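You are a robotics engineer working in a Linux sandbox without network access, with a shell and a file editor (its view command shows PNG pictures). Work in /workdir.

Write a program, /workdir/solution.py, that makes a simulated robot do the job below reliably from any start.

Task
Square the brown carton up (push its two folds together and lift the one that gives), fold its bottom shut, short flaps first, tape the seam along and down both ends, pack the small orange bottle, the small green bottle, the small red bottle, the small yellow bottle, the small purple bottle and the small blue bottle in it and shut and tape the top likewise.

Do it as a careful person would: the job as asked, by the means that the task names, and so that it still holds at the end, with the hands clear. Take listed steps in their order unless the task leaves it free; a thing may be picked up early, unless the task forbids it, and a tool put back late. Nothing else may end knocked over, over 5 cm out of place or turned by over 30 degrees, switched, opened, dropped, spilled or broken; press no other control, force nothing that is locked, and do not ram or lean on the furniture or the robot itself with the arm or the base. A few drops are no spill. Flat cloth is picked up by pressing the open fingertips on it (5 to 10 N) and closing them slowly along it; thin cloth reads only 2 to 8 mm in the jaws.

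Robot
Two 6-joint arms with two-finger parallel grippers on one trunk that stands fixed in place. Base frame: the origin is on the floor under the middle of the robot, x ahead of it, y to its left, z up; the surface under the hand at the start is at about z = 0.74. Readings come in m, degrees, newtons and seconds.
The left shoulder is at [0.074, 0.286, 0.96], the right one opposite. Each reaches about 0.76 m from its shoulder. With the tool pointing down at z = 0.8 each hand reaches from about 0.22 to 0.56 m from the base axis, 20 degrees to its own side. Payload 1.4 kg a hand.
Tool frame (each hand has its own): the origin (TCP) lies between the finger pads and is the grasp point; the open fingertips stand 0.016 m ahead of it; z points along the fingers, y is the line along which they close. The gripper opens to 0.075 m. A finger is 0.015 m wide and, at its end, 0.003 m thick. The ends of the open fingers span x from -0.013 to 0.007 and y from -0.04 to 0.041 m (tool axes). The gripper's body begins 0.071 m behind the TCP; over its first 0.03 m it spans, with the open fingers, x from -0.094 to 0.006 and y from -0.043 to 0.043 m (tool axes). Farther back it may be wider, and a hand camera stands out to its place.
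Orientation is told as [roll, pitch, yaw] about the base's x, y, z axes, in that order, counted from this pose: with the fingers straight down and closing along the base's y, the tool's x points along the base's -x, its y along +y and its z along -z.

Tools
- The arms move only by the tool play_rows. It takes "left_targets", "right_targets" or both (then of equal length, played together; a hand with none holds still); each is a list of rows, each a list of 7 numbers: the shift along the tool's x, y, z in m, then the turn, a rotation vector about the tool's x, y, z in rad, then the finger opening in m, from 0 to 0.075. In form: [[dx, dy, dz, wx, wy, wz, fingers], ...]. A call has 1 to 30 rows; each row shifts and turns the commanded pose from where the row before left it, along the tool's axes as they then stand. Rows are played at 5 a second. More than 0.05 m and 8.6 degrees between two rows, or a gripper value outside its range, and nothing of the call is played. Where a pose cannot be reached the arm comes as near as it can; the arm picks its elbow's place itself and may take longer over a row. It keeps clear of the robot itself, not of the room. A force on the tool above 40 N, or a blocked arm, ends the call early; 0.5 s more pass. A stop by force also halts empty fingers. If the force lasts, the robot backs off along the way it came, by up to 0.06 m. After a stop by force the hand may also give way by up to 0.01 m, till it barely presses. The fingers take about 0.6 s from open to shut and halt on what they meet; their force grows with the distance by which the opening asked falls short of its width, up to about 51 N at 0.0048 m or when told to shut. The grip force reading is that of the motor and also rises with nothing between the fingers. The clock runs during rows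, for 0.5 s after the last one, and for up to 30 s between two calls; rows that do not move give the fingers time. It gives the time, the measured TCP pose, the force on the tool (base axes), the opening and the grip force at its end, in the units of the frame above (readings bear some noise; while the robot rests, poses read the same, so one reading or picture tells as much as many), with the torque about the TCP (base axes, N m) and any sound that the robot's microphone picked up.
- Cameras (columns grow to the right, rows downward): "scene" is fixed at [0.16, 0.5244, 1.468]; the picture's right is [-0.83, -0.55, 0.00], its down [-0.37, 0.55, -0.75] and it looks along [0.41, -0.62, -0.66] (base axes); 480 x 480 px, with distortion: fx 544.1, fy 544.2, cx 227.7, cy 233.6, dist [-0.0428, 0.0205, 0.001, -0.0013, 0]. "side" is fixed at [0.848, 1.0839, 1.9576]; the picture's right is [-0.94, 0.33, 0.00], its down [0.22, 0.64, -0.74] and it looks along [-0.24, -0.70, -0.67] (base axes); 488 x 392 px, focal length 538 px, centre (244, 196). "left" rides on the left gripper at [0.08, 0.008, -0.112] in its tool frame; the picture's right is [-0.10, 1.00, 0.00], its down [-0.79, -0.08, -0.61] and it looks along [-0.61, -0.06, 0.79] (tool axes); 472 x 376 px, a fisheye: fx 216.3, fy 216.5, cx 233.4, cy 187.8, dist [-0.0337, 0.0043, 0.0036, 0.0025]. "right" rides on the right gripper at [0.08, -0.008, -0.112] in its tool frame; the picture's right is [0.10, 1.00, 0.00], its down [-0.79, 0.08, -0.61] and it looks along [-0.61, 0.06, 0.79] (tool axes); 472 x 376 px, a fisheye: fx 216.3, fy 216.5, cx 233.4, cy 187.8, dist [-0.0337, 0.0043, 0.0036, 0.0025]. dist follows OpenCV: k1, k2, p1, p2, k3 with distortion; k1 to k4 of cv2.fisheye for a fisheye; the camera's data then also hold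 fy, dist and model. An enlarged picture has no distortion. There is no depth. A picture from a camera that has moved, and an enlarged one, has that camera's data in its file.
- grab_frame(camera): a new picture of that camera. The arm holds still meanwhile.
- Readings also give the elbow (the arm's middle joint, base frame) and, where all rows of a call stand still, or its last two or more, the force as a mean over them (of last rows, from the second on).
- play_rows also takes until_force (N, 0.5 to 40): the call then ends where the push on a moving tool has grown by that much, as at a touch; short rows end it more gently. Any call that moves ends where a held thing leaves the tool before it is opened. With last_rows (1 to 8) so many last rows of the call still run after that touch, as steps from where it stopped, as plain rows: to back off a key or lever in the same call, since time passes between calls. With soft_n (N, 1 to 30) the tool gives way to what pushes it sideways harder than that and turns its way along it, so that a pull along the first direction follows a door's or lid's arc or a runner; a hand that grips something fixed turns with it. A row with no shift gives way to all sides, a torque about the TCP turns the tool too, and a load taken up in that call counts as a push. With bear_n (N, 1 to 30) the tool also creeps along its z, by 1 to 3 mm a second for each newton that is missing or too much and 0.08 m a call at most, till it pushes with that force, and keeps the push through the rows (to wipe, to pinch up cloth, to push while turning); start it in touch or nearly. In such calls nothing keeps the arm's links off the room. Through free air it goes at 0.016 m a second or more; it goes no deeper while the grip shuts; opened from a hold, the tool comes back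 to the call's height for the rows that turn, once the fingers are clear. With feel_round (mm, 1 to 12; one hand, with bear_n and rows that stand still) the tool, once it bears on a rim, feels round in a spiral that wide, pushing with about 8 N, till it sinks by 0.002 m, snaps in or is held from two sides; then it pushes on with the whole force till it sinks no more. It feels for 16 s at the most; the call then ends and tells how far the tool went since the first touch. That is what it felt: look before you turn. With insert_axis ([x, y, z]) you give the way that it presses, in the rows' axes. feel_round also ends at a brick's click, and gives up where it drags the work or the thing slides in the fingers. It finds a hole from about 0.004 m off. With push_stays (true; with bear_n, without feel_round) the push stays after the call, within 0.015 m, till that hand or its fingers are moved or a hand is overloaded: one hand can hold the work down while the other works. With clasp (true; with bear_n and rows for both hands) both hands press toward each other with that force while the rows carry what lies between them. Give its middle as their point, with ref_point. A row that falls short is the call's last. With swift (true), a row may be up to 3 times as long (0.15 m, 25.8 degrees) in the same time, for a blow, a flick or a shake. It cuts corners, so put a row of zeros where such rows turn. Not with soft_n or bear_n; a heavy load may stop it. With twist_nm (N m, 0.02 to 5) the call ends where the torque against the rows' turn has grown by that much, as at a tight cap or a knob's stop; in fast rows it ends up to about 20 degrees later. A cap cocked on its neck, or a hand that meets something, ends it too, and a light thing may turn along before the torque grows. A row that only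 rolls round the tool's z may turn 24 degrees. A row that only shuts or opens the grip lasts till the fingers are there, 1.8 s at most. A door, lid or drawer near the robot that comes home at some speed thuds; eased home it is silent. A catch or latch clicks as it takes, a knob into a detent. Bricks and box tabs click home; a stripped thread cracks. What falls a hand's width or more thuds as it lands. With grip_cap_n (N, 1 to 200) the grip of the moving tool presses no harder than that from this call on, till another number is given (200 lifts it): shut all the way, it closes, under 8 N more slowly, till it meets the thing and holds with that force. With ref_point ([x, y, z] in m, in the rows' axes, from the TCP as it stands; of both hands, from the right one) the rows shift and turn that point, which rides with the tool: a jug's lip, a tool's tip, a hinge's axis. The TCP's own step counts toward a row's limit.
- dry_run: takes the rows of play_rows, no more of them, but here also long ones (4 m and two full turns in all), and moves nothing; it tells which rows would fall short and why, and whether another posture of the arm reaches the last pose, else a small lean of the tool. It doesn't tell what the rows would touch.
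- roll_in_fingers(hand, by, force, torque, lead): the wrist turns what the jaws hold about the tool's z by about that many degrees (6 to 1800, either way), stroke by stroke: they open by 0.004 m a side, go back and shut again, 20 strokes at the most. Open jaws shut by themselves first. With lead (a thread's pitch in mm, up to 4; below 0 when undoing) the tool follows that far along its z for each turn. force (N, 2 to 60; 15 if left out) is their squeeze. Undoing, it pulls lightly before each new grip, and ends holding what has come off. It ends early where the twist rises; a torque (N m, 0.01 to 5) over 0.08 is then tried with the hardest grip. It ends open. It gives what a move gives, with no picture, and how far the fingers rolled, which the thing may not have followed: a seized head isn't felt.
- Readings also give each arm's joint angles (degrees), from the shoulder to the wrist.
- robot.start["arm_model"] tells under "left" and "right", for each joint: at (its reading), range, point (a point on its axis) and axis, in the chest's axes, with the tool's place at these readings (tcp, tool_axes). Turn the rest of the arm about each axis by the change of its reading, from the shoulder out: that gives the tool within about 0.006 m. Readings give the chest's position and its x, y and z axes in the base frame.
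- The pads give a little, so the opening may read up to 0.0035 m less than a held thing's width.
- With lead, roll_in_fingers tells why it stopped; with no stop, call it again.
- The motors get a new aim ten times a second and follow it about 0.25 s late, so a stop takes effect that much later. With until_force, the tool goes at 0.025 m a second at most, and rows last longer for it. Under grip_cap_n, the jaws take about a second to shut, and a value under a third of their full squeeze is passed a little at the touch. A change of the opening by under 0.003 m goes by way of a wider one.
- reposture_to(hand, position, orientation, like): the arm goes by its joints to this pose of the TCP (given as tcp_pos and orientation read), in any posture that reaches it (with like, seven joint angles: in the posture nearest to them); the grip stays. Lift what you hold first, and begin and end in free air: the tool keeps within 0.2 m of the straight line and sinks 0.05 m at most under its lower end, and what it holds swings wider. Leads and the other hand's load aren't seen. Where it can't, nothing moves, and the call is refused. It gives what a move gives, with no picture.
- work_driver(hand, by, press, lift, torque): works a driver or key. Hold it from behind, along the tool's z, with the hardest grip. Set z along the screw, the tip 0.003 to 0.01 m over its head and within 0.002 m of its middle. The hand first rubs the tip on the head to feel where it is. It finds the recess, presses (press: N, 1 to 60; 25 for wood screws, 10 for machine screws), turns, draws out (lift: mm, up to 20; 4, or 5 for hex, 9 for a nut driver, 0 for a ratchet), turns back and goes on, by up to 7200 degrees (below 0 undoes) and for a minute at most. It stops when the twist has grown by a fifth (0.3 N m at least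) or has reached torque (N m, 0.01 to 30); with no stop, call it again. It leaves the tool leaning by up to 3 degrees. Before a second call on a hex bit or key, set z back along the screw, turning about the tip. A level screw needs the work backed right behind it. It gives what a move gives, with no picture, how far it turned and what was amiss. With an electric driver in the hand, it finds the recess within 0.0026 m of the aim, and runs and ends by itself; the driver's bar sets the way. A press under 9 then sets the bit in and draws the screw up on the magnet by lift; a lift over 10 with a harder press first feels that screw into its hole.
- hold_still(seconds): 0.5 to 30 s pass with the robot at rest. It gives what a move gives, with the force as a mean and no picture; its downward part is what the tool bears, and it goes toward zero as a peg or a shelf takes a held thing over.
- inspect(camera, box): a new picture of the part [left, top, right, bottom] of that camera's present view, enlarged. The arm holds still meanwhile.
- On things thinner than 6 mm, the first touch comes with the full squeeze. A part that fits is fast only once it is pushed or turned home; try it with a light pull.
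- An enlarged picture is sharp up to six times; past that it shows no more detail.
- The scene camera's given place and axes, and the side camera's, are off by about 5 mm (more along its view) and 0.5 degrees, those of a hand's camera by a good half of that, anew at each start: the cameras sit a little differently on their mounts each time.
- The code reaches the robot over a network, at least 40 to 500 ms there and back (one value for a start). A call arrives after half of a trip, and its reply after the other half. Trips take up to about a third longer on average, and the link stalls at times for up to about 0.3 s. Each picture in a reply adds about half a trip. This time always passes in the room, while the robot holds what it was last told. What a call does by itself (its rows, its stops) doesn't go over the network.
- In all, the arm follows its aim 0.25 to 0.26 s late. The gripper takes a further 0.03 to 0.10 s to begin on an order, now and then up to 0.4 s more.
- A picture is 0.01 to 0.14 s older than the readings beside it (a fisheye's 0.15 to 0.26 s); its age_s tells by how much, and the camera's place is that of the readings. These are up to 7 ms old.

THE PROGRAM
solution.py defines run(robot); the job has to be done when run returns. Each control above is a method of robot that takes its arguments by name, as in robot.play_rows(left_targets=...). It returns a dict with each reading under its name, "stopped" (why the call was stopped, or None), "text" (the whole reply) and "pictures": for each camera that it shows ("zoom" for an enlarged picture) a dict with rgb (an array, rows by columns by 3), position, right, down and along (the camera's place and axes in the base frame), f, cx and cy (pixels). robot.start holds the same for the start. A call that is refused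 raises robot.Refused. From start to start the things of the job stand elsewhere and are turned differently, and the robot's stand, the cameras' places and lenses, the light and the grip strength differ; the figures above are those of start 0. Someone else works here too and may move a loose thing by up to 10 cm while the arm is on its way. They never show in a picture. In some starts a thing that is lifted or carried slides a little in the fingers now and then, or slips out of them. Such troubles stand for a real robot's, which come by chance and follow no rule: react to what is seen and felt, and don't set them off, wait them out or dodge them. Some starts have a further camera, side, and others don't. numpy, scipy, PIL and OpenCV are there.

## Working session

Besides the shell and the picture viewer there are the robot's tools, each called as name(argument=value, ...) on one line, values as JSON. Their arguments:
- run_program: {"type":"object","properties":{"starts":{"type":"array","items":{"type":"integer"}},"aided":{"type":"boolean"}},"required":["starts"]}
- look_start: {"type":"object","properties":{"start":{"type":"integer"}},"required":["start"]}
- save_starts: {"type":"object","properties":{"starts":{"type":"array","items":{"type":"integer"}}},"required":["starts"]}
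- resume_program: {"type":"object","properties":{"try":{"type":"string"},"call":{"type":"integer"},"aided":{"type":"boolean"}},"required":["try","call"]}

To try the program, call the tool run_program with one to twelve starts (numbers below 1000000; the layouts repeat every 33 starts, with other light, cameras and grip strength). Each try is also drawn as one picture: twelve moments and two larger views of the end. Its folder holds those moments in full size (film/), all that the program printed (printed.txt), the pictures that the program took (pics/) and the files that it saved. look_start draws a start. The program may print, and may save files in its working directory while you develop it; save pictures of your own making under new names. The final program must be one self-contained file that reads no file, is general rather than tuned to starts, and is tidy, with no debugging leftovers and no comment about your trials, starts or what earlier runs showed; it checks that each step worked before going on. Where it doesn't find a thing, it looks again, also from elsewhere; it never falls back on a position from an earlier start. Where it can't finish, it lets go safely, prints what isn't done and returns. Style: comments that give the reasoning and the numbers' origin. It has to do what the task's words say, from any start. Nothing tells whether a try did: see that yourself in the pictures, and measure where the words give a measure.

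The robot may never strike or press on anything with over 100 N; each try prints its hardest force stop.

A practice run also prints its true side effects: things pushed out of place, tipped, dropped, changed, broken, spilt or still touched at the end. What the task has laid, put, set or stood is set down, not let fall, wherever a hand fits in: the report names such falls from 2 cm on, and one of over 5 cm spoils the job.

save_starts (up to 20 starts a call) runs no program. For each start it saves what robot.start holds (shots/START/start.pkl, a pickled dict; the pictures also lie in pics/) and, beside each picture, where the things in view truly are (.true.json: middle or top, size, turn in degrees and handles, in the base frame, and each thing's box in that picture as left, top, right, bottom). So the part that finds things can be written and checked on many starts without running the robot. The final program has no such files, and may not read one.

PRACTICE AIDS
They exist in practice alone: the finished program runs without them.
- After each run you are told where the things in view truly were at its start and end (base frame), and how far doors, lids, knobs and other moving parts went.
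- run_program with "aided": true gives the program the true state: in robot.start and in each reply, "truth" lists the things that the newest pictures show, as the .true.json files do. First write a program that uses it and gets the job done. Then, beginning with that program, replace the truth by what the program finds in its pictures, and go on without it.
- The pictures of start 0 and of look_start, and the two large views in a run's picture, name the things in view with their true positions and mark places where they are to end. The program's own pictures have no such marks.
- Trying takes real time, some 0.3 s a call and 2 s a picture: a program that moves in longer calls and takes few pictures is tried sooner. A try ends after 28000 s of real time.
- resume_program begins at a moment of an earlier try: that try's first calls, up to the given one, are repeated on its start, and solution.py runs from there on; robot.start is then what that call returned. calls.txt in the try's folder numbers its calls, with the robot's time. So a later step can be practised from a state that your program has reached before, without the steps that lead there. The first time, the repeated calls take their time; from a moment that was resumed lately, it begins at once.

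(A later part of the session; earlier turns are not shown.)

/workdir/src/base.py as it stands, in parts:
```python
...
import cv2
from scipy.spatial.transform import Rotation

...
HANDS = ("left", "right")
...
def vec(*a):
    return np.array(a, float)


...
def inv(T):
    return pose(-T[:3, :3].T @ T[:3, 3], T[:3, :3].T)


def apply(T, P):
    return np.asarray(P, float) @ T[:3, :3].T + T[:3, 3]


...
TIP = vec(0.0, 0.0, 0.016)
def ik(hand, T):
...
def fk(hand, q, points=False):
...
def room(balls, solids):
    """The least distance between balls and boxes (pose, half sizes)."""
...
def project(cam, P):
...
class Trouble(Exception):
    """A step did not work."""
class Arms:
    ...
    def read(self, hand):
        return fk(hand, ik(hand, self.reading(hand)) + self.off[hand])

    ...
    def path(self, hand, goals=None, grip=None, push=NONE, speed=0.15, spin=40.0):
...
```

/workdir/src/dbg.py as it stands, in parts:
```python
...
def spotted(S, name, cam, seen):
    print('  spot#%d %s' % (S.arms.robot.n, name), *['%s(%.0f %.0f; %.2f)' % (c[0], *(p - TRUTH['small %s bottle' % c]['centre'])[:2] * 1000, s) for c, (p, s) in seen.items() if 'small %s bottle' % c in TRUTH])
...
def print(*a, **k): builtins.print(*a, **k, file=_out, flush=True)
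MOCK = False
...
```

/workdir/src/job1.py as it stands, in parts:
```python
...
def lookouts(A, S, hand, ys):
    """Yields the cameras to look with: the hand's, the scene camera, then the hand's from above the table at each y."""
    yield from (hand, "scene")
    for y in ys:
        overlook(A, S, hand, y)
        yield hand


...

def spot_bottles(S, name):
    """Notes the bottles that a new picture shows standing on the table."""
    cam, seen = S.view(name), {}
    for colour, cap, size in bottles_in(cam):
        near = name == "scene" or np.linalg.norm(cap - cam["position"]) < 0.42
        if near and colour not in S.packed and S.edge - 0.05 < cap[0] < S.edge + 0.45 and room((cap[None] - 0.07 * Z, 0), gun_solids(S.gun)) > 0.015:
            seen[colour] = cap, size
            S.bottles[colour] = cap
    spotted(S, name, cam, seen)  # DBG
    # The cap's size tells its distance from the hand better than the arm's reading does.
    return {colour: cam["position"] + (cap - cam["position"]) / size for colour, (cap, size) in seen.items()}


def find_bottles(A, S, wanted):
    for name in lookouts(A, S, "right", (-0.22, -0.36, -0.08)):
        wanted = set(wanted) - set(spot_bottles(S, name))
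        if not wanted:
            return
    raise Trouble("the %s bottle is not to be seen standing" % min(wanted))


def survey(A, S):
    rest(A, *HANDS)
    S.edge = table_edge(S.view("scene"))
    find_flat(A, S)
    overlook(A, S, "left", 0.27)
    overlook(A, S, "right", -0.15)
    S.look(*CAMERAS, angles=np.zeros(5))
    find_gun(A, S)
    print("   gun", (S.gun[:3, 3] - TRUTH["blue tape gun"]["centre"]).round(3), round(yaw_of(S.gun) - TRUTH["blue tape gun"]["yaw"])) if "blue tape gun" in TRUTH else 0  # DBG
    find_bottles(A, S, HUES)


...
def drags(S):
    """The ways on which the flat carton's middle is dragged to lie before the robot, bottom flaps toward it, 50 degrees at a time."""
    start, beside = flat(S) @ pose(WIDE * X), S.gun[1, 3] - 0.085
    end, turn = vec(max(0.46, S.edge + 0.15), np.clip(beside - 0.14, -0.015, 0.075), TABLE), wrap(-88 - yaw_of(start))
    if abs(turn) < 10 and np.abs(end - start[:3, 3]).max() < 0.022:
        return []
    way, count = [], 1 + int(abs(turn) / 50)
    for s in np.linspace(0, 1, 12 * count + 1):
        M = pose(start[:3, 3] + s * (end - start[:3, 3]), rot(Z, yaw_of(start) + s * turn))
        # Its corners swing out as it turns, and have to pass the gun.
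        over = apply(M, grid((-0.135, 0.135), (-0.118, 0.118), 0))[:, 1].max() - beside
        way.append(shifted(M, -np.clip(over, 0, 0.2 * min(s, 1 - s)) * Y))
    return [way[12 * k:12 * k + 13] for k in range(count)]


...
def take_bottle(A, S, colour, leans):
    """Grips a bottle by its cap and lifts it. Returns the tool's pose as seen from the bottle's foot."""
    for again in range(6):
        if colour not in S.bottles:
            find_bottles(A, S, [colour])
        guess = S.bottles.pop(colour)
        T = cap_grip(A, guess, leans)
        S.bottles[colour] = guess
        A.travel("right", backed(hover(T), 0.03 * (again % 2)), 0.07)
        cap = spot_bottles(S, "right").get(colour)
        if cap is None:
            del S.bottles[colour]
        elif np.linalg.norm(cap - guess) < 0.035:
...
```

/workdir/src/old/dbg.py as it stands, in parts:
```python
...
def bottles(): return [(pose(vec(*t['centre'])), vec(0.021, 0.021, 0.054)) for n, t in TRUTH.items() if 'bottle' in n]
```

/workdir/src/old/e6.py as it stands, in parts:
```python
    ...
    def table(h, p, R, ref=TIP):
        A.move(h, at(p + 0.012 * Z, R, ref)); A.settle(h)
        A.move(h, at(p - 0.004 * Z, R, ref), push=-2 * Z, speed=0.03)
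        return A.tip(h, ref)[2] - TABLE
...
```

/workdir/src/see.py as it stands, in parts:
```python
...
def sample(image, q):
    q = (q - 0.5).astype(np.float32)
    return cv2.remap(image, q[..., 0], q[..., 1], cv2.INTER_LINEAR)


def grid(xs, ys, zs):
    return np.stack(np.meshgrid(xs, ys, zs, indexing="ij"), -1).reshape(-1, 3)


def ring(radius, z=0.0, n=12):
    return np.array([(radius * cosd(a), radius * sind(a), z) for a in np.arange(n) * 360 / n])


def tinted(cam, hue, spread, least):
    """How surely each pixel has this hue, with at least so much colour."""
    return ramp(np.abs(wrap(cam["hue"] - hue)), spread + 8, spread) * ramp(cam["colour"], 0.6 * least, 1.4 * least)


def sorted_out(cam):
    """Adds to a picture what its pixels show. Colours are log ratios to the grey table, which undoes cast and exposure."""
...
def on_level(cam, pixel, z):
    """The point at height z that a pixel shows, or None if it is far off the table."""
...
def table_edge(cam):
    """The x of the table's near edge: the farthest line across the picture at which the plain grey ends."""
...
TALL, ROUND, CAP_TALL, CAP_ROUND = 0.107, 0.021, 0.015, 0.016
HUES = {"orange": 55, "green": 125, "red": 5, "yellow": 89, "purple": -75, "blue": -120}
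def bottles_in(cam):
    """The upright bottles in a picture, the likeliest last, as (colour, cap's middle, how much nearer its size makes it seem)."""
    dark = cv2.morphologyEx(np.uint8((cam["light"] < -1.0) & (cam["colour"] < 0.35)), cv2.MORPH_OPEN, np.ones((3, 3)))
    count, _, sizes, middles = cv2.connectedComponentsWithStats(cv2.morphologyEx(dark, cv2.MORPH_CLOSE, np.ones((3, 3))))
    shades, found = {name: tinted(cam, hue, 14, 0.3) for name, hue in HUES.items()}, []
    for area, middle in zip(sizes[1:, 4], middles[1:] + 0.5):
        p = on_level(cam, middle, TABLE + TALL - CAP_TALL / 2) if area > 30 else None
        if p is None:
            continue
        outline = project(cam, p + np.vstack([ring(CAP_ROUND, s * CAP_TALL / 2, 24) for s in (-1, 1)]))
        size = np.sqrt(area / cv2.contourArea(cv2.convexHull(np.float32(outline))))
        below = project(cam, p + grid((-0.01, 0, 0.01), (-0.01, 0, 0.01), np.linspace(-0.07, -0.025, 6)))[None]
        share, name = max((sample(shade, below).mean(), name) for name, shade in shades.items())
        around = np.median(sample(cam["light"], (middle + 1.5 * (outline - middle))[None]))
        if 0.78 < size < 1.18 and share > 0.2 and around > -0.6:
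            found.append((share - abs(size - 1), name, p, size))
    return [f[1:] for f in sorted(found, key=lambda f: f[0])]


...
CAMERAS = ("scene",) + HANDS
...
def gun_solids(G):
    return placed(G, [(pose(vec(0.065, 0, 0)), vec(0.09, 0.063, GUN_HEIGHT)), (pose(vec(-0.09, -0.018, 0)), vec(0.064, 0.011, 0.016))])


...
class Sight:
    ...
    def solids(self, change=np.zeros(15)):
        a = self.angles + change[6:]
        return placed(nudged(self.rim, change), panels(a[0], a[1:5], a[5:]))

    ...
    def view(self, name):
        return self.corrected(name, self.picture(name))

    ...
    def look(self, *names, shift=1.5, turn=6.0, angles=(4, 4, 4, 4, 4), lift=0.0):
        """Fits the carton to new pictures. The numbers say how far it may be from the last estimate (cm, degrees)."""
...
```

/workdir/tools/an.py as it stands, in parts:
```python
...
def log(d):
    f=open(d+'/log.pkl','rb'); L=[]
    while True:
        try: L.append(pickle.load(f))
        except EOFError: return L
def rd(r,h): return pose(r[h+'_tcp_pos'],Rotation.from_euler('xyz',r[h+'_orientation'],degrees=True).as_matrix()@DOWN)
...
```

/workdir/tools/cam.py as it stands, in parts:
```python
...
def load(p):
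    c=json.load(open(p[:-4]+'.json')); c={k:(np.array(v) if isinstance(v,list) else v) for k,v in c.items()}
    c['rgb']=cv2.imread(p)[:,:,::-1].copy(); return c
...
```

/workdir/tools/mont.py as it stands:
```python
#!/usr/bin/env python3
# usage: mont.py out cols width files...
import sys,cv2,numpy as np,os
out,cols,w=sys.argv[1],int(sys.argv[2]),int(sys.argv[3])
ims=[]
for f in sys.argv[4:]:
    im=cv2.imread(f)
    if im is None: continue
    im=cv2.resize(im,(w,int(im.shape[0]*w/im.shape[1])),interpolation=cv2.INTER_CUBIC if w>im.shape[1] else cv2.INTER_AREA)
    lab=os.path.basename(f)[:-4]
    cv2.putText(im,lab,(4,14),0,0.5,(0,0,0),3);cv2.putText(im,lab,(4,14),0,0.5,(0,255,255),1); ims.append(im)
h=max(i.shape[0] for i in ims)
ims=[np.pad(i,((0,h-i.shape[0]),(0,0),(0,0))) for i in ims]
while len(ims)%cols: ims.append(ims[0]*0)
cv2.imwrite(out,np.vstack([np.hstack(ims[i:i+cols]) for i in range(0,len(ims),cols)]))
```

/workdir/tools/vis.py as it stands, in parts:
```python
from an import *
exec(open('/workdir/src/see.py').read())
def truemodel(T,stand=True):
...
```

run_program(starts=[0,3,7,2], aided=true)

```text
start 0: the program ran to its end; ended at 123 s after 79 calls; force stops 0; side effects: none; picture: runs/044_start0/film.png
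truly, at the start (base frame, m): brown carton middle [0.419, 0.122, 0.742], turned -71.0 degrees; small orange bottle middle [0.522, -0.324, 0.793], turned -30.0 degrees; brown carton inside top [0.365, 0.103, 0.798], turned -71.0 degrees; small green bottle middle [0.388, -0.162, 0.793], turned 78.0 degrees; small red bottle middle [0.478, -0.145, 0.793], turned 131.0 degrees; small yellow bottle middle [0.643, -0.293, 0.793], turned 147.0 degrees; small purple bottle middle [0.565, -0.209, 0.793], turned 109.0 degrees; small blue bottle middle [0.374, -0.272, 0.793], turned -164.0 degrees; brown carton left bottom flap middle [0.328, 0.117, 0.748], turned to 0.0 degrees (shut 90.0, open 0.0); brown carton front bottom flap middle [0.333, 0.092, 0.742], turned to 0.0 degrees (shut 90.0, open 0.0); brown carton back bottom flap middle [0.369, -0.012, 0.749], turned to 0.0 degrees (shut 90.0, open 0.0); brown carton left wall middle [0.41, 0.146, 0.748], turned to 2.0 degrees (shut 90.0, open 0.0); brown carton back wall middle [0.455, 0.018, 0.749], turned to 178.0 degrees (shut 90.0, open 0.0); brown carton left top flap middle [0.492, 0.174, 0.748], turned to 0.0 degrees (shut 90.0, open 0.0); brown carton front top flap middle [0.504, 0.152, 0.742], turned to 0.0 degrees (shut 90.0, open 0.0); brown carton back top flap middle [0.54, 0.048, 0.749], turned to 0.0 degrees (shut 90.0, open 0.0)
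truly, at the end (base frame, m): brown carton middle [0.45, 0.12, 0.742], turned -88.0 degrees; small orange bottle middle [0.522, -0.324, 0.793], turned -30.0 degrees; brown carton inside top [0.394, 0.118, 0.798], turned -88.0 degrees; small green bottle middle [0.436, -0.232, 0.793], turned 67.0 degrees; small red bottle middle [0.433, -0.32, 0.793], turned 108.0 degrees; small yellow bottle middle [0.557, -0.398, 0.793], turned 135.0 degrees; small purple bottle middle [0.565, -0.209, 0.793], turned 109.0 degrees; small blue bottle middle [0.374, -0.272, 0.793], turned -164.0 degrees; brown carton right wall middle [0.455, -0.016, 0.744], turned to 2.0 degrees (shut 90.0, open 0.0); brown carton back wall middle [0.454, 0.01, 0.749], turned to 178.0 degrees (shut 90.0, open 0.0); brown carton right bottom flap middle [0.368, -0.018, 0.744], turned to 0.0 degrees (shut 90.0, open 0.0); brown carton back bottom flap middle [0.363, 0.006, 0.749], turned to 0.0 degrees (shut 90.0, open 0.0); brown carton back top flap middle [0.545, 0.013, 0.749], turned to 0.0 degrees (shut 90.0, open 0.0); brown carton front bottom flap middle [0.359, 0.116, 0.742], turned to 0.2 degrees (shut 90.0, open 0.0); brown carton left wall middle [0.449, 0.145, 0.748], turned to 2.0 degrees (shut 90.0, open 0.0); brown carton left bottom flap middle [0.362, 0.142, 0.748], turned to 0.0 degrees (shut 90.0, open 0.0)
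truly, parts that move: brown carton left bottom flap turns from 90 (shut) to 0 (open) degrees: 0 at the start, 0 to 0 on the way, 0 at the end; brown carton front bottom flap turns from 90 (shut) to 0 (open) degrees: 0 at the start, 0 to 0.2 on the way, 0.2 at the end; brown carton back bottom flap turns from 90 (shut) to 0 (open) degrees: 0 at the start, 0 to 0 on the way, 0 at the end; brown carton left wall turns from 90 (shut) to 0 (open) degrees: 2 at the start, 2 to 2 on the way, 2 at the end; brown carton back wall turns from 90 (shut) to 0 (open) degrees: 178 at the start, 178 to 178 on the way, 178 at the end; brown carton left top flap turns from 90 (shut) to 0 (open) degrees: 0 at the start, 0 to 0 on the way, 0 at the end; brown carton front top flap turns from 90 (shut) to 0 (open) degrees: 0 at the start, 0 to 0.1 on the way, 0.1 at the end; brown carton back top flap turns from 90 (shut) to 0 (open) degrees: 0 at the start, 0 to 0 on the way, 0 at the end

start 3: the program ran to its end; ended at 52 s after 44 calls; force stops 0; side effects: none; picture: runs/044_start3/film.png
truly, at the start (base frame, m): brown carton middle [0.443, 0.08, 0.742], turned -65.0 degrees; small orange bottle middle [0.549, -0.158, 0.793], turned -54.0 degrees; brown carton inside top [0.392, 0.056, 0.798], turned -65.0 degrees; small green bottle middle [0.452, -0.307, 0.793], turned 34.0 degrees; small red bottle middle [0.367, -0.152, 0.793], turned -164.0 degrees; small yellow bottle middle [0.565, -0.275, 0.793], turned -114.0 degrees; small purple bottle middle [0.635, 0.003, 0.793], turned 58.0 degrees; small blue bottle middle [0.345, -0.218, 0.793], turned 79.0 degrees; brown carton back bottom flap middle [0.407, -0.058, 0.749], turned to 0.0 degrees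 (shut 90.0, open 0.0); folded blue t-shirt middle [0.445, 0.615, 0.771], turned -179.0 degrees; folded white t-shirt middle [0.451, 0.61, 0.75], turned 179.0 degrees; blue tape gun middle [0.522, 0.313, 0.769], turned 7.0 degrees; brown carton back wall middle [0.49, -0.019, 0.749], turned to 178.0 degrees (shut 90.0, open 0.0); brown carton front bottom flap middle [0.361, 0.042, 0.742], turned to 0.0 degrees (shut 90.0, open 0.0); brown carton left bottom flap middle [0.354, 0.066, 0.748], turned to 0.0 degrees (shut 90.0, open 0.0); brown carton left wall middle [0.433, 0.103, 0.748], turned to 2.0 degrees (shut 90.0, open 0.0)
truly, at the end (base frame, m): brown carton middle [0.443, 0.08, 0.742], turned -65.0 degrees; small orange bottle middle [0.549, -0.158, 0.793], turned -54.0 degrees; brown carton inside top [0.392, 0.056, 0.798], turned -65.0 degrees; small green bottle middle [0.452, -0.307, 0.793], turned 34.0 degrees; small red bottle middle [0.367, -0.152, 0.793], turned -164.0 degrees; small yellow bottle middle [0.565, -0.275, 0.793], turned -114.0 degrees; small purple bottle middle [0.635, 0.003, 0.793], turned 58.0 degrees; small blue bottle middle [0.345, -0.218, 0.793], turned 79.0 degrees; blue tape gun middle [0.522, 0.313, 0.769], turned 7.0 degrees; brown carton left top flap middle [0.511, 0.14, 0.748], turned to 0.0 degrees (shut 90.0, open 0.0); brown carton left wall middle [0.433, 0.103, 0.748], turned to 2.0 degrees (shut 90.0, open 0.0); brown carton back bottom flap middle [0.407, -0.058, 0.749], turned to 0.0 degrees (shut 90.0, open 0.0); brown carton front top flap middle [0.525, 0.119, 0.742], turned to 0.0 degrees (shut 90.0, open 0.0); brown carton left bottom flap middle [0.354, 0.066, 0.748], turned to 0.0 degrees (shut 90.0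, open 0.0); brown carton front bottom flap middle [0.361, 0.042, 0.742], turned to 0.0 degrees (shut 90.0, open 0.0); brown carton back wall middle [0.49, -0.019, 0.749], turned to 178.0 degrees (shut 90.0, open 0.0)
truly, parts that move: brown carton back bottom flap turns from 90 (shut) to 0 (open) degrees: 0 at the start, 0 to 0 on the way, 0 at the end; brown carton back wall turns from 90 (shut) to 0 (open) degrees: 178 at the start, 178 to 178 on the way, 178 at the end; brown carton front bottom flap turns from 90 (shut) to 0 (open) degrees: 0 at the start, 0 to 0 on the way, 0 at the end; brown carton left bottom flap turns from 90 (shut) to 0 (open) degrees: 0 at the start, 0 to 0 on the way, 0 at the end; brown carton left wall turns from 90 (shut) to 0 (open) degrees: 2 at the start, 2 to 2 on the way, 2 at the end; brown carton back top flap turns from 90 (shut) to 0 (open) degrees: 0 at the start, 0 to 0 on the way, 0 at the end; brown carton left top flap turns from 90 (shut) to 0 (open) degrees: 0 at the start, 0 to 0 on the way, 0 at the end; brown carton front top flap turns from 90 (shut) to 0 (open) degrees: 0 at the start, 0 to 0 on the way, 0 at the end

start 7: the program ran to its end; ended at 95 s after 70 calls; force stops 0; side effects: none; picture: runs/044_start7/film.png
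truly, at the start (base frame, m): brown carton middle [0.516, 0.222, 0.742], turned -89.0 degrees; small orange bottle middle [0.537, -0.028, 0.793], turned -47.0 degrees; brown carton inside top [0.46, 0.221, 0.798], turned -89.0 degrees; small green bottle middle [0.524, -0.229, 0.793], turned -102.0 degrees; small red bottle middle [0.485, -0.144, 0.793], turned -139.0 degrees; small yellow bottle middle [0.625, -0.043, 0.793], turned 105.0 degrees; small purple bottle middle [0.587, -0.113, 0.793], turned 99.0 degrees; small blue bottle middle [0.728, -0.116, 0.793], turned 96.0 degrees; brown carton back bottom flap middle [0.428, 0.11, 0.749], turned to 0.0 degrees (shut 90.0, open 0.0); brown carton front bottom flap middle [0.425, 0.22, 0.742], turned to 0.0 degrees (shut 90.0, open 0.0); brown carton left bottom flap middle [0.429, 0.245, 0.748], turned to 0.0 degrees (shut 90.0, open 0.0); brown carton back wall middle [0.519, 0.112, 0.749], turned to 178.0 degrees (shut 90.0, open 0.0); brown carton left wall middle [0.516, 0.247, 0.748], turned to 2.0 degrees (shut 90.0, open 0.0); brown carton back top flap middle [0.61, 0.114, 0.749], turned to 0.0 degrees (shut 90.0, open 0.0); brown carton left top flap middle [0.602, 0.249, 0.748], turned to 0.0 degrees (shut 90.0, open 0.0); brown carton front top flap middle [0.607, 0.224, 0.742], turned to 0.0 degrees (shut 90.0, open 0.0)
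truly, at the end (base frame, m): brown carton middle [0.516, 0.222, 0.742], turned -89.0 degrees; small orange bottle middle [0.537, -0.028, 0.793], turned -47.0 degrees; brown carton inside top [0.46, 0.221, 0.798], turned -89.0 degrees; small green bottle middle [0.545, -0.266, 0.793], turned -107.0 degrees; small red bottle middle [0.44, -0.278, 0.793], turned -158.0 degrees; small yellow bottle middle [0.625, -0.043, 0.793], turned 105.0 degrees; small purple bottle middle [0.587, -0.113, 0.793], turned 99.0 degrees; small blue bottle middle [0.728, -0.116, 0.793], turned 96.0 degrees; brown carton left bottom flap middle [0.429, 0.245, 0.748], turned to 0.0 degrees (shut 90.0, open 0.0); brown carton front bottom flap middle [0.425, 0.22, 0.742], turned to 0.0 degrees (shut 90.0, open 0.0); brown carton left wall middle [0.516, 0.247, 0.748], turned to 2.0 degrees (shut 90.0, open 0.0); brown carton right wall middle [0.519, 0.087, 0.744], turned to 2.0 degrees (shut 90.0, open 0.0); brown carton right bottom flap middle [0.432, 0.085, 0.744], turned to -0.0 degrees (shut 90.0, open 0.0); brown carton back wall middle [0.519, 0.112, 0.749], turned to 178.0 degrees (shut 90.0, open 0.0); brown carton back bottom flap middle [0.428, 0.11, 0.749], turned to 0.0 degrees (shut 90.0, open 0.0); brown carton left top flap middle [0.602, 0.249, 0.748], turned to 0.0 degrees (shut 90.0, open 0.0)
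truly, parts that move: brown carton back bottom flap turns from 90 (shut) to 0 (open) degrees: 0 at the start, 0 to 0 on the way, 0 at the end; brown carton front bottom flap turns from 90 (shut) to 0 (open) degrees: 0 at the start, 0 to 0 on the way, 0 at the end; brown carton left bottom flap turns from 90 (shut) to 0 (open) degrees: 0 at the start, 0 to 0 on the way, 0 at the end; brown carton back wall turns from 90 (shut) to 0 (open) degrees: 178 at the start, 178 to 178 on the way, 178 at the end; brown carton left wall turns from 90 (shut) to 0 (open) degrees: 2 at the start, 2 to 2 on the way, 2 at the end; brown carton back top flap turns from 90 (shut) to 0 (open) degrees: 0 at the start, 0 to 0 on the way, 0 at the end; brown carton left top flap turns from 90 (shut) to 0 (open) degrees: 0 at the start, 0 to 0 on the way, 0 at the end; brown carton front top flap turns from 90 (shut) to 0 (open) degrees: 0 at the start, 0 to 0 on the way, 0 at the end

start 2: the program ran to its end; ended at 349 s after 148 calls; force stops 0; side effects: none; picture: runs/044_start2/film.png
truly, at the start (base frame, m): brown carton middle [0.439, 0.024, 0.742], turned -16.0 degrees; small orange bottle middle [0.37, -0.221, 0.793], turned -96.0 degrees; brown carton inside top [0.424, -0.03, 0.798], turned -16.0 degrees; small green bottle middle [0.451, -0.28, 0.793], turned 164.0 degrees; small red bottle middle [0.532, -0.175, 0.793], turned -165.0 degrees; small yellow bottle middle [0.561, -0.367, 0.793], turned 27.0 degrees; small purple bottle middle [0.321, -0.143, 0.793], turned 124.0 degrees; small blue bottle middle [0.359, -0.426, 0.793], turned -112.0 degrees; brown carton left bottom flap middle [0.391, -0.053, 0.748], turned to 0.0 degrees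 (shut 90.0, open 0.0); brown carton left wall middle [0.415, 0.031, 0.748], turned to 2.0 degrees (shut 90.0, open 0.0); brown carton front bottom flap middle [0.414, -0.063, 0.742], turned to 0.0 degrees (shut 90.0, open 0.0); brown carton left top flap middle [0.44, 0.114, 0.748], turned to 0.0 degrees (shut 90.0, open 0.0); brown carton front top flap middle [0.465, 0.111, 0.742], turned to 0.0 degrees (shut 90.0, open 0.0); brown carton back bottom flap middle [0.52, -0.094, 0.749], turned to 0.0 degrees (shut 90.0, open 0.0); brown carton back wall middle [0.545, -0.007, 0.749], turned to 178.0 degrees (shut 90.0, open 0.0); brown carton back top flap middle [0.57, 0.081, 0.749], turned to 0.0 degrees (shut 90.0, open 0.0)
truly, at the end (base frame, m): brown carton middle [0.377, 0.084, 0.858], turned -155.0 degrees; small orange bottle middle [0.359, -0.322, 0.793], turned -114.0 degrees; brown carton inside top [0.402, 0.032, 0.915], turned -155.0 degrees; small green bottle middle [0.451, -0.28, 0.793], turned 164.0 degrees; small red bottle middle [0.524, -0.228, 0.793], turned -171.0 degrees; small yellow bottle middle [0.561, -0.367, 0.793], turned 27.0 degrees; small purple bottle middle [0.298, -0.282, 0.793], turned 97.0 degrees; small blue bottle middle [0.359, -0.426, 0.793], turned -112.0 degrees; brown carton right bottom flap middle [0.328, -0.002, 0.945], turned to 0.2 degrees (shut 90.0, open 0.0); brown carton back bottom flap middle [0.429, -0.021, 0.949], turned to -6.3 degrees (shut 90.0, open 0.0); brown carton front bottom flap middle [0.377, 0.084, 0.949], turned to -0.4 degrees (shut 90.0, open 0.0); brown carton right wall middle [0.328, -0.002, 0.858], turned to 90.7 degrees (shut 90.0, open 0.0); brown carton back wall middle [0.427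, -0.018, 0.858], turned to 89.3 degrees (shut 90.0, open 0.0); brown carton left bottom flap middle [0.476, 0.067, 0.945], turned to 0.0 degrees (shut 90.0, open 0.0); brown carton left wall middle [0.476, 0.067, 0.858], turned to 90.7 degrees (shut 90.0, open 0.0); brown carton right top flap middle [0.329, -0.002, 0.772], turned to 0.7 degrees (shut 90.0, open 0.0)
truly, parts that move: brown carton left bottom flap turns from 90 (shut) to 0 (open) degrees: 0 at the start, 0 to 0 on the way, 0 at the end; brown carton left wall turns from 90 (shut) to 0 (open) degrees: 2 at the start, 2 to 135 on the way, 90.7 at the end; brown carton front bottom flap turns from 90 (shut) to 0 (open) degrees: 0 at the start, -0.4 to 0.4 on the way, -0.4 at the end; brown carton left top flap turns from 90 (shut) to 0 (open) degrees: 0 at the start, 0 to 0.5 on the way, 0.5 at the end; brown carton front top flap turns from 90 (shut) to 0 (open) degrees: 0 at the start, 0 to 0.6 on the way, 0.6 at the end; brown carton back bottom flap turns from 90 (shut) to 0 (open) degrees: 0 at the start, -49.3 to 13.5 on the way, -6.3 at the end; brown carton back wall turns from 90 (shut) to 0 (open) degrees: 178 at the start, 45 to 178 on the way, 89.3 at the end; brown carton back top flap turns from 90 (shut) to 0 (open) degrees: 0 at the start, -0.2 to 0 on the way, -0.2 at the end
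```

```bash
cd /workdir; cat > tools/o <<'E'
#!/bin/bash
# o run start [from-pattern] : out.txt, compact
sed -n "/${3:-.}/,\$p" /workdir/runs/$(printf %03d $1)_start$2/out.txt | sed -E 's/ -0( |\)|;)/ 0\1/g; s/ -0( |\)|;)/ 0\1/g; s/ 0 0 0 0 err/ err/; s/([ (\[-])0\./\1./g; s/, / /g; s/  +/ /g; s/ w0\.0//g' | cut -c1-${4:-200}
E
chmod +x tools/o; tools/o 44 2 "== 2"; echo; tools/o 44 0 "== 2"; echo;  tools/o 44 3 | head -20; echo; tools/o 44 7 | tail -16
```

```text
== 2lay_ready @60 t=127
 look#64 lr q0.96 K(.469 -.059 .745; -16) 2 0 0 0 0 err(-5 -7 0; 0) [ .9 .7 -.4 . .2 1.1] [-.2 .3 .1 .7 1.3 .2]
dragged #67 | l e(9 0 -1; 0 -2 0) F(-3.2 1.4 3.0) | r e(-4 -3 0; -1 1 0) F(4.2 .1 6.3) | C [.453 .034 .742] y-51 t0 W2
 look#72 slr q0.95 K(.434 -.054 .745; -54) 2 0 0 0 0 err(-3 -6 0; 0) [ 1.1 .8 -.6 .1 .6 1.4] [-.1 .5 -.2 .7 1.4 -. ]
 parted 73 19
 look#76 lr q0.93 K(.433 -.056 .745; -54) 2 0 0 0 0 err(-4 -8 0; 0) [ 1.1 .8 -.6 .1 .6 1.5] [-. .5 -.2 .9 1.1 .2]
dragged #79 | l e(0 -4 1; 2 0 0) F(-1.5 .7 2.4) | r e(-5 -3 -2; -1 1 0) F(3.9 -2.0 6.3) | C [.472 .082 .744] y-87 t2 W2
 look#84 slr q0.96 K(.407 .018 .745; -88) 2 0 0 0 0 err(-4 -6 0; 0) [ 1. .9 -.6 .3 .7 1.3] [ .1 .6 -.2 .7 1.6 .9]
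== 3raise_flap @85 t=173
 parted 86 24
 look#90 lr q0.94 K(.408 .016 .745; -88) 2 0 0 0 0 err(-4 -7 0; 0) [ .9 .9 -.6 .3 .5 1.1] [ .2 .4 -.2 .6 1.6 .9]
planted #95 | l e(-5 6 -2; 1 1 0) F(-1.6 1.3 3.8) | r e(-9 -5 -3; -1 2 0) F(-1.4 -2.2 7.6) | C [.472 .081 .745] y-88 t2 W2
in #97 | l e(3 1 2; 0 0 0) F(-1.9 -1.8 -.6) | r e(1 -4 -3; -1 1 0) F(.3 -.4 13.3) | C [.461 .081 .745] y-90 t2 W2
arc #98 | l e(0 0 -4; 0 0 0) F(-3.4 -1.7 -5.3) | C [.462 .081 .745] y-90 t2 bB-11 W2
arc #99 | l e(-3 3 -9; 1 1 -1) F(-2.7 -.6 -6.8) | C [.465 .082 .745] y-91 t2 bB-23 W2
arc #100 | l e(-19 4 -17; 2 4 -2) F(-6.0 .0 -1.7) | C [.468 .083 .745] y-92 t2 bB-47 W2
arc #101 | l e(21 -7 20; -3 -4 0) F(.0 .8 .1) | C [.468 .083 .745] y-92 t2 bB-49 W2
 look#107 lr q0.95 K(.399 .025 .745; -93) 2 0 0 -48 0 err(-4 -5 0; 0) [ 1. 1.1 -.7 .5 .5 1. ] [ .2 .5 -.2 .6 1.8 .9]
== 4square_up @108 t=232
 look#113 sr q0.94 K(.399 .025 .745; -93) 2 0 0 -43 0 err(-3 -6 0; 0) [.3 .3 .4 .6 1.5 1.1]
pinched #116 | r e(1 3 1; 1 0 0) F(-1.0 -1.4 -1.1) w2.6 | C [.47 .083 .743] y-93 t1 bB-42 W2
stood #122 | r e(-1 0 0; 0 0 0) F(-.8 -.2 -1.8) w2.6 | C [.446 .09 .861] y-164 t91 bB-41 W2
 look#125 sl q0.94 K(.391 .066 .926; -165) 3 0 0 -49 0 err(-4 -5 0; -1) [ .9 .9 -.1 . .9 1.3]
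pinched #129 | l e(2 -1 0; 0 0 0) F(1.2 -.9 2.2) w2.6 | C [.447 .089 .861] y-164 t90 bB-42 W3
drawn #130 | l e(-8 4 -1; 1 1 0) F(2.6 -3.9 .8) w2.6 | r e(2 1 -3; 0 0 -1) F(-3.2 2.4 -.3) w2.6 | C [.412 .11 .86] y-160 t90 bB-42 W49
drawn #131 | l e(-3 0 1; 0 0 0) F(1.9 1.8 -1.6) w2.6 | r e(1 4 1; 0 0 0) F(-5.0 -.6 -.5) w2.6 | C [.373 .089 .862] y-155 t90 bB-43 W91
drawn #132 | l e(0 -3 1; -1 -1 0) F(.3 4.6 -1.2) w2.6 | r e(1 5 2; 0 -1 0) F(-2.5 -3.8 -.2) w2.6 | C [.349 .057 .862] y-154 t89 bB-43 W135
drawn #135 | l e(0 -2 -1; -1 0 0) F(-.2 1.7 -1.5) w2.6 | r e(2 1 -1; 0 0 0) F(.1 .3 .6) w2.6 | C [.372 .085 .86] y-155 t90 bB-43 W92
 look#140 sl q0.92 K(.394 .029 .920; -155) 91 0 0 -45 0 err(-4 -6 -1; 0) [ .7 1.2 -.7 .7 .5 .9]
straight #142 | r e(-1 8 0; 2 0 0) F(-1.3 -1.8 1.1) w2.6 | C [.372 .09 .859] y-154 t90 bB14 W91
 look#147 sr q0.91 K(.398 .026 .920; -155) 90 0 0 -5 -1 err(-3 -6 -1; 0) [-. .2 .1 1.2 1.8 1.2]
square #147 | C [.377 .084 .858] y-155 t90 bB-6 W91
== 5shut @148 t=349

== 2lay_ready @62 t=96
 look#66 lr q0.96 K(.386 .052 .745; -71) 2 0 0 0 0 err(8 2 0; 0) [ .1 -.3 -.7 -.7 1.1 -.5] [ .7 .6 -.4 -3.7 -.6 .4]
dragged #69 | l e(-3 1 3; 0 1 0) F(-4.8 .4 5.9) | r e(-14 -7 -2; -1 3 0) F(1.3 -.1 7.8) | C [.45 .12 .742] y-88 t0 W2
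 look#74 slr q0.96 K(.398 .065 .745; -88) 2 0 0 0 0 err(8 2 0; 0) [ .5 -.2 -.7 -.6 1.1 -.3] [ .3 .6 -.2 -4.1 -.9 .1]
== 3raise_flap @75 t=115
!! 76 a pose was out of reach ["left hrm can: row 15 (row 15: the arm would meet the robot's body; short by .004 m and 1.0 degrees)"]
TROUBLE a pose was out of reach
end #76 | l e(-0 0 0; 0 0 0) F(.6 -.6 .2) | r e(-2 -4 -5; 0 1 0) F(.2 .3 .0) | C [.45 .12 .742] y-88 t0 W2

== 0survey @1 t=1
 look#6 s q0.96 K(.415 .004 .745; -65) 2 0 0 0 0 err(6 0 0; 0)
 look#11 slr q0.96 K(.417 .006 .745; -65) 2 0 0 0 0 err(7 3 0; 0) [-.6 .9 -.5 -.1 -.7 2.3] [ .8 -.9 .4 -.9 .9 .3]
 gun [ .002 .003 -. ] 1
 spot#13 right r(10 3; .96) o(8 4; .94) y(10 5; .96) g(13 3; .97)
 spot#14 scene o(8 2; .92) r(7 1; .93) p(7 4; .98) y(7 2; .94) g(9 3; .95)
 spot#16 right o(7 1; .93) r(8 0; .99) g(11 1; .97)
 spot#18 right o(3 -2; .93) r(6 -3; .98) b(7 -2; .97) g(8 0; .95)
== 1make_room @19 t=30
 spot#21 right o(-2 6; .87) y(1 10; .89) g(7 9; .94)
 spot#22 right o(-2 5; .86) y(1 9; .88) g(7 8; .93)
 spot#23 scene b(9 4; .97) o(8 2; .93) r(8 1; .93) p(7 4; .98) g(9 3; .95) y(8 2; .96)
 spot#25 right y(1 9; .89) g(6 8; .92) r(4 4; .96)
 spot#26 right y(2 9; .90) g(7 8; .92) r(4 4; .97)
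 spot#27 scene b(8 3; .95) o(8 2; .91) r(8 2; .93) p(7 4; .99) g(8 3; .93) y(7 2; .96)
 spot#29 right y(1 8; .89) g(7 8; .94)
 spot#30 right y(-1 8; .88) g(6 8; .94)
 spot#31 scene b(9 3; .96) o(8 2; .92) r(8 2; .92) p(7 4; .98) g(9 4; .95) y(8 2; .96)
 spot#33 right y(1 6; .89) g(6 6; .93) r(5 2; .96)
 spot#34 right y(1 6; .90) g(6 6; .93) r(5 2; .96)

 spot#49 scene o(-0 -4; .91) b(0 -5; .97) y(1 -7; .91)
 spot#51 right p(-1 -1; .98)
 spot#52 right p(-1 -1; .98)
 spot#53 scene o(0 -3; .93) b(-0 -4; .95) p(1 -6; .87) y(1 -6; .91)
 spot#55 right p(-3 -1; .97)
 spot#56 right p(-4 -1; .98)
 spot#57 scene o(-0 -4; .93) b(-0 -4; .96) y(1 -6; .92)
 spot#59 right p(-2 -2; .98)
 spot#60 right p(-1 -2; .97)
 spot#61 scene o(-0 -4; .92) b(0 -5; .96) y(1 -6; .90) p(1 -6; .90)
 spot#63 right p(-3 -1; .98)
 spot#64 right p(-3 -1; .97)
 spot#65 scene o(0 -4; .92) b(0 -5; .97) y(1 -6; .92)
 spot#67 right p(-2 -1; .97)
TROUBLE the orange bottle could not be gripped
end #67 | l e(5 -5 0; 0 0 0) F(-1.2 -1.0 .0) w75.2 | r e(-3 -2 -9; -1 1 0) F(3.1 1.0 .2) w70.0 | C [.516 .222 .742] y-89 t0 W2
```

```bash
cd /workdir; R=runs/044_start; python3 tools/mont.py v/a.png 4 400 $(ls ${R}3/pics/*right.png | sed -n '6p;8p')  $(ls ${R}7/pics/*right.png | tail -4 | sed -n '1p;3p')
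```

```text
(no output)
```

View /workdir/v/a.png

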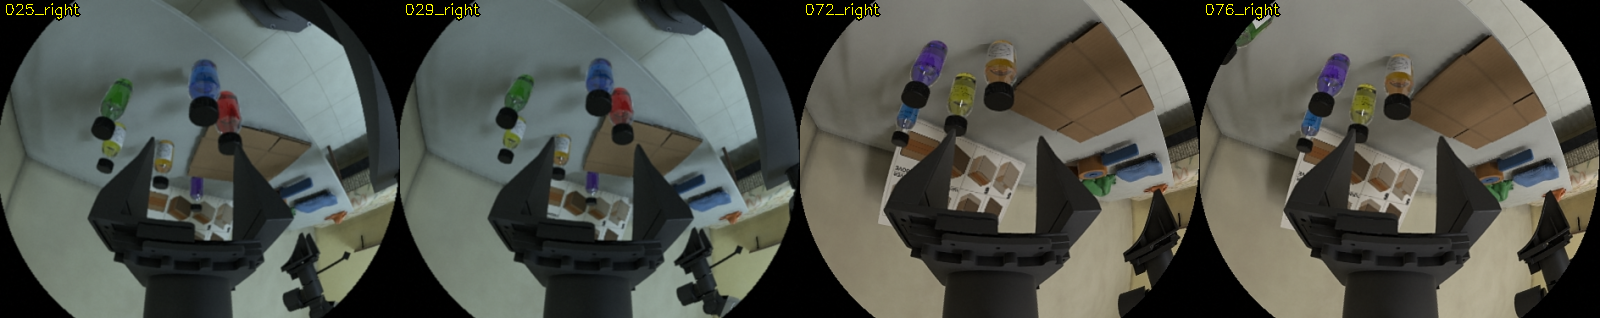

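```bash
cd /workdir/tools; cat > bt.py <<'E'
from vis import *
import vis
def cases(runs):
    for d in runs:
        L=log(d); P=[p for p in sorted(glob.glob(d+'/pics/*.png'),key=lambda p:int(os.path.basename(p).split('_')[0])) if '/000_' not in p]
        for l,p in zip([l for l in L if l['name'] in ('grab_frame','inspect')],P):
            n=l['args']['camera']
            if l['name']=='inspect': continue
            c=load(p); A=l['arms']
            if n in HANDS:
                q=ik(n,rd([k for k in L if k['n']<l['n'] and 'left_tcp_pos' in k['reply']][-1]['reply'],n)); M=fk(n,q+A['off'][n])@inv(fk(n,q))
                c=dict(c,position=apply(M,c['position']),**{k:M[:3,:3]@c[k] for k in ('right','down','along')})
            yield p,n,c,l
if __name__=='__main__':
  rows=[]
  for p,n,c,l in cases(sorted(glob.glob('../runs/04[34]_*'))):
    if n!='right' or np.abs(l['arms']['off'][n]).max()==0 or l['arms']['grip'][n]<.05: continue
    cam=sorted_out(c); tip=apply(l['arms']['goal'][n],TIP)
    for k,t in l['truth'].items():
        cap=vec(*t['centre'][:2],.8395)
        if 'bottle' in k and np.linalg.norm(cap-tip)<.09:
            q=project(cam,cap).astype(int)
            if not(0<q[0]<472 and 0<q[1]<376): continue
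            dark=cv2.morphologyEx(np.uint8((cam["light"]<-1.0)&(cam["colour"]<0.35)),cv2.MORPH_OPEN,np.ones((3,3)))
            cnt,lab,sz,mid=cv2.connectedComponentsWithStats(cv2.morphologyEx(dark,cv2.MORPH_CLOSE,np.ones((3,3)))); i=lab[q[1],q[0]]; pp=on_level(cam,mid[i]+.5,.8395)
            got=[x[0] for x in bottles_in(cam) if np.linalg.norm(x[1]-cap)<.03]
            if got==[k.split()[1]]: rows.append(1); continue
            rows.append(0)
            if pp is None: print(p[8:],k,'none'); continue
            o=project(cam,pp+np.vstack([ring(CAP_ROUND,s*CAP_TALL/2,24) for s in (-1,1)]))
            below=project(cam,pp+grid((-0.01,0,0.01),(-0.01,0,0.01),np.linspace(-0.07,-0.025,6)))[None]
            print(p[8:],k.split()[1],got,q,'size %.2f around %.2f share %.2f'%(np.sqrt(sz[i,4]/cv2.contourArea(cv2.convexHull(np.float32(o)))),np.median(sample(cam['light'],(mid[i]+1.5*(o-mid[i]))[None])),sample(tinted(cam,HUES[k.split()[1]],14,.3),below).mean()))
  print(sum(rows),len(rows))
E
python3 bt.py
```

```text
Traceback (most recent call last):
  File "/workdir/tools/bt.py", line 20, in <module>
    cap=vec(*t['centre'][:2],.8395)
             ~^^^^^^^^^^
KeyError: 'centre'
```

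```bash
cd /workdir/tools; sed -i "s/cap=vec(\*t\['centre'\]\[:2\],.8395)/cap=vec(*t.get('centre',NONE)[:2],.8395)/" bt.py; python3 bt.py | awk '{k=$2 $3 substr($1,1,11)} c[k]++<2'
```

```text
044_start3/pics/025_right.png blue [] [241 125] size 0.95 around -0.65 share 0.68
044_start3/pics/026_right.png blue [] [241 125] size 0.96 around -0.66 share 0.68
044_start7/pics/056_right.png orange [] [245 140] size 1.00 around -0.78 share 0.54
044_start7/pics/057_right.png orange [] [245 140] size 1.01 around -0.80 share 0.55
18 42
```

```bash
cd /workdir; python3 - <<'E'
s=open('src/see.py').read()
s=s.replace('''        around = np.median(sample(cam["light"], (middle + 1.5 * (outline - middle))[None]))
        if 0.78 < size < 1.18 and share > 0.2 and around > -0.6:''','''        inside, around = (np.median(sample(cam["light"], (middle + k * (outline - middle))[None])) for k in (0.5, 1.5))
        if 0.78 < size < 1.18 and share > 0.2 and around > inside + 0.45:''')
open('src/see.py','w').write(s)
s=open('src/job1.py').read()
s=s.replace("vec(max(0.46, S.edge + 0.15)","vec(max(0.48, S.edge + 0.145)")
open('src/job1.py','w').write(s)
E
cd tools; python3 bt.py | tail -5; cat > b.py <<'E'
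from bt import *
n_=0
for p,n,c,l in cases(sorted(glob.glob('../runs/04[34]_*'))):
    if n=='left': continue
    for col,cap,size in bottles_in(sorted_out(c)):
        t=l['truth'].get('small %s bottle'%col); n_+=1
        if t and np.linalg.norm(cap[:2]-t['centre'][:2])>.05 and (n=='scene' or np.linalg.norm(cap-c['position'])<.42): print(p[8:],col,cap,round(size,2))
print(n_)
E
python3 b.py
```

```text
42 42
043_start0/pics/005_scene.png orange [0.264 0.025 0.84 ] 0.87
043_start0/pics/005_scene.png yellow [ 0.525 -0.319  0.84 ] 0.95
043_start0/pics/006_scene.png orange [0.264 0.026 0.84 ] 0.83
043_start0/pics/006_scene.png yellow [ 0.525 -0.32   0.84 ] 0.95
043_start0/pics/007_scene.png orange [0.263 0.028 0.84 ] 0.85
043_start0/pics/007_scene.png yellow [ 0.525 -0.319  0.84 ] 0.95
043_start0/pics/008_scene.png orange [0.264 0.028 0.84 ] 0.81
043_start0/pics/008_scene.png yellow [ 0.525 -0.319  0.84 ] 0.94
043_start0/pics/009_scene.png orange [0.264 0.028 0.84 ] 0.82
043_start0/pics/009_scene.png yellow [ 0.525 -0.32   0.84 ] 0.93
043_start0/pics/017_right.png orange [0.336 0.061 0.84 ] 0.83
043_start0/pics/036_right.png orange [0.391 0.092 0.84 ] 0.93
043_start0/pics/036_right.png yellow [ 0.516 -0.33   0.84 ] 0.96
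043_start0/pics/047_right.png yellow [ 0.585 -0.3    0.84 ] 0.81
043_start22/pics/016_right.png red [ 0.513 -0.134  0.84 ] 1.12
043_start22/pics/022_right.png red [ 0.533 -0.128  0.84 ] 1.11
043_start22/pics/052_right.png yellow [ 0.591 -0.03   0.84 ] 1.11
043_start22/pics/111_scene.png orange [0.399 0.028 0.84 ] 0.91
043_start3/pics/055_right.png orange [ 0.418 -0.111  0.84 ] 1.12
044_start0/pics/005_scene.png orange [0.264 0.025 0.84 ] 0.87
044_start0/pics/005_scene.png yellow [ 0.525 -0.319  0.84 ] 0.95
044_start0/pics/006_scene.png orange [0.264 0.026 0.84 ] 0.84
044_start0/pics/006_scene.png yellow [ 0.525 -0.32   0.84 ] 0.95
044_start0/pics/007_scene.png orange [0.263 0.028 0.84 ] 0.85
044_start0/pics/007_scene.png yellow [ 0.525 -0.319  0.84 ] 0.94
044_start0/pics/011_scene.png orange [0.267 0.026 0.84 ] 1.01
044_start0/pics/016_scene.png orange [0.267 0.027 0.84 ] 1.07
044_start0/pics/026_right.png yellow [ 0.533 -0.322  0.84 ] 0.91
044_start0/pics/046_right.png yellow [ 0.54  -0.328  0.84 ] 1.1
044_start2/pics/007_scene.png yellow [ 0.379 -0.205  0.84 ] 0.89
044_start2/pics/009_scene.png yellow [ 0.379 -0.205  0.84 ] 0.9
044_start2/pics/014_scene.png yellow [ 0.38  -0.202  0.84 ] 0.78
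044_start2/pics/092_right.png blue [0.37  0.138 0.84 ] 1.06
044_start2/pics/106_right.png blue [0.362 0.141 0.84 ] 1.0
044_start2/pics/134_right.png blue [0.378 0.118 0.84 ] 0.84
670
```

```bash
cd /workdir; python3 - <<'E'
s=open('src/see.py').read()
s=s.replace('''the likeliest last, as (colour, cap's middle, how much nearer its size makes it seem)."""''','''as (cap's middle, how much nearer its size makes it seem, share of each hue)."""''')
s=s.replace('''    shades, found = {name: tinted(cam, hue, 14, 0.3) for name, hue in HUES.items()}, []''','''    shades, found = [tinted(cam, hue, 14, 0.3) + 0.5 * tinted(cam, hue, 28, 0.3) for hue in HUES.values()], []''')
s=s.replace('''        share, name = max((sample(shade, below).mean(), name) for name, shade in shades.items())''','''        shares = np.array([sample(shade, below).mean() for shade in shades])''')
s=s.replace('''and share > 0.2 and around''','''and shares.max() > 0.25 and around''')
s=s.replace('''found.append((share - abs(size - 1), name, p, size))''','''found.append((p, size, shares))''')
s=s.replace('''    return [f[1:] for f in sorted(found, key=lambda f: f[0])]''','''    return found''')
open('src/see.py','w').write(s)
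s=open('src/base.py').read()
s=s.replace("from scipy.spatial","from scipy.optimize import linear_sum_assignment\nfrom scipy.spatial")
open('src/base.py','w').write(s)
s=open('src/job1.py').read()
a=s.index('def spot_bottles'); b=s.index('def survey')
s=s[:a]+'''def spot_bottles(S, name):
    """Notes the bottles that a new picture shows standing on the table. One that is known counts only near its place."""
    cam, others = S.view(name), gun_solids(S.gun) + S.solids()
    found = [(cap, size, shares) for cap, size, shares in bottles_in(cam) if S.edge - 0.01 < cap[0] < S.edge + 0.45 and
             (name == "scene" or np.linalg.norm(cap - cam["position"]) < 0.42) and room((cap[None] - 0.09 * Z, 0), others) > 0.008]
    score = np.zeros((len(found), len(HUES)))
    for i, (cap, size, shares) in enumerate(found):
        for k, colour in enumerate(HUES):
            if colour in S.bottles:
                score[i, k] = (2 + shares[k]) * (np.linalg.norm(cap - S.bottles[colour]) < 0.035)
            elif colour not in S.packed:
                score[i, k] = shares[k] * (1 - 2 * abs(size - 1))
    seen = {list(HUES)[k]: found[i][:2] for i, k in zip(*linear_sum_assignment(score, maximize=True)) if score[i, k] > 0.1}
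    S.bottles.update({colour: cap for colour, (cap, _) in seen.items()})
    spotted(S, name, cam, seen)  # DBG
    # The cap's size tells its distance from the hand about as well as the arm's reading does.
    return {colour: cam["position"] + (cap - cam["position"]) / np.sqrt(size) for colour, (cap, size) in seen.items()}


def find_bottles(A, S):
    for name in lookouts(A, S, "right", (-0.22, -0.36, -0.08)):
        spot_bottles(S, name)
        missing = [colour for colour in HUES if colour not in S.bottles and colour not in S.packed]
        if not missing:
            return
    raise Trouble("the %s bottle is not to be seen standing" % missing[0])


'''+s[b:]
s=s.replace("find_bottles(A, S, HUES)","find_bottles(A, S)").replace("find_bottles(A, S, [colour])","find_bottles(A, S)")
s=s.replace('''the hand's, the scene camera, then the hand's from above the table at each y."""
    yield from (hand, "scene")''','''the scene camera, then the hand's, also from above the table at each y."""
    yield from ("scene", hand)''')
s=s.replace('''    S.look(*CAMERAS, angles=np.zeros(5))
    find_gun''','''    S.edge = table_edge(S.look(*CAMERAS, angles=np.zeros(5))["scene"]) if not MOCK else S.edge
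    find_gun''')
open('src/job1.py','w').write(s)
E
echo
```

```text
(no output)
```

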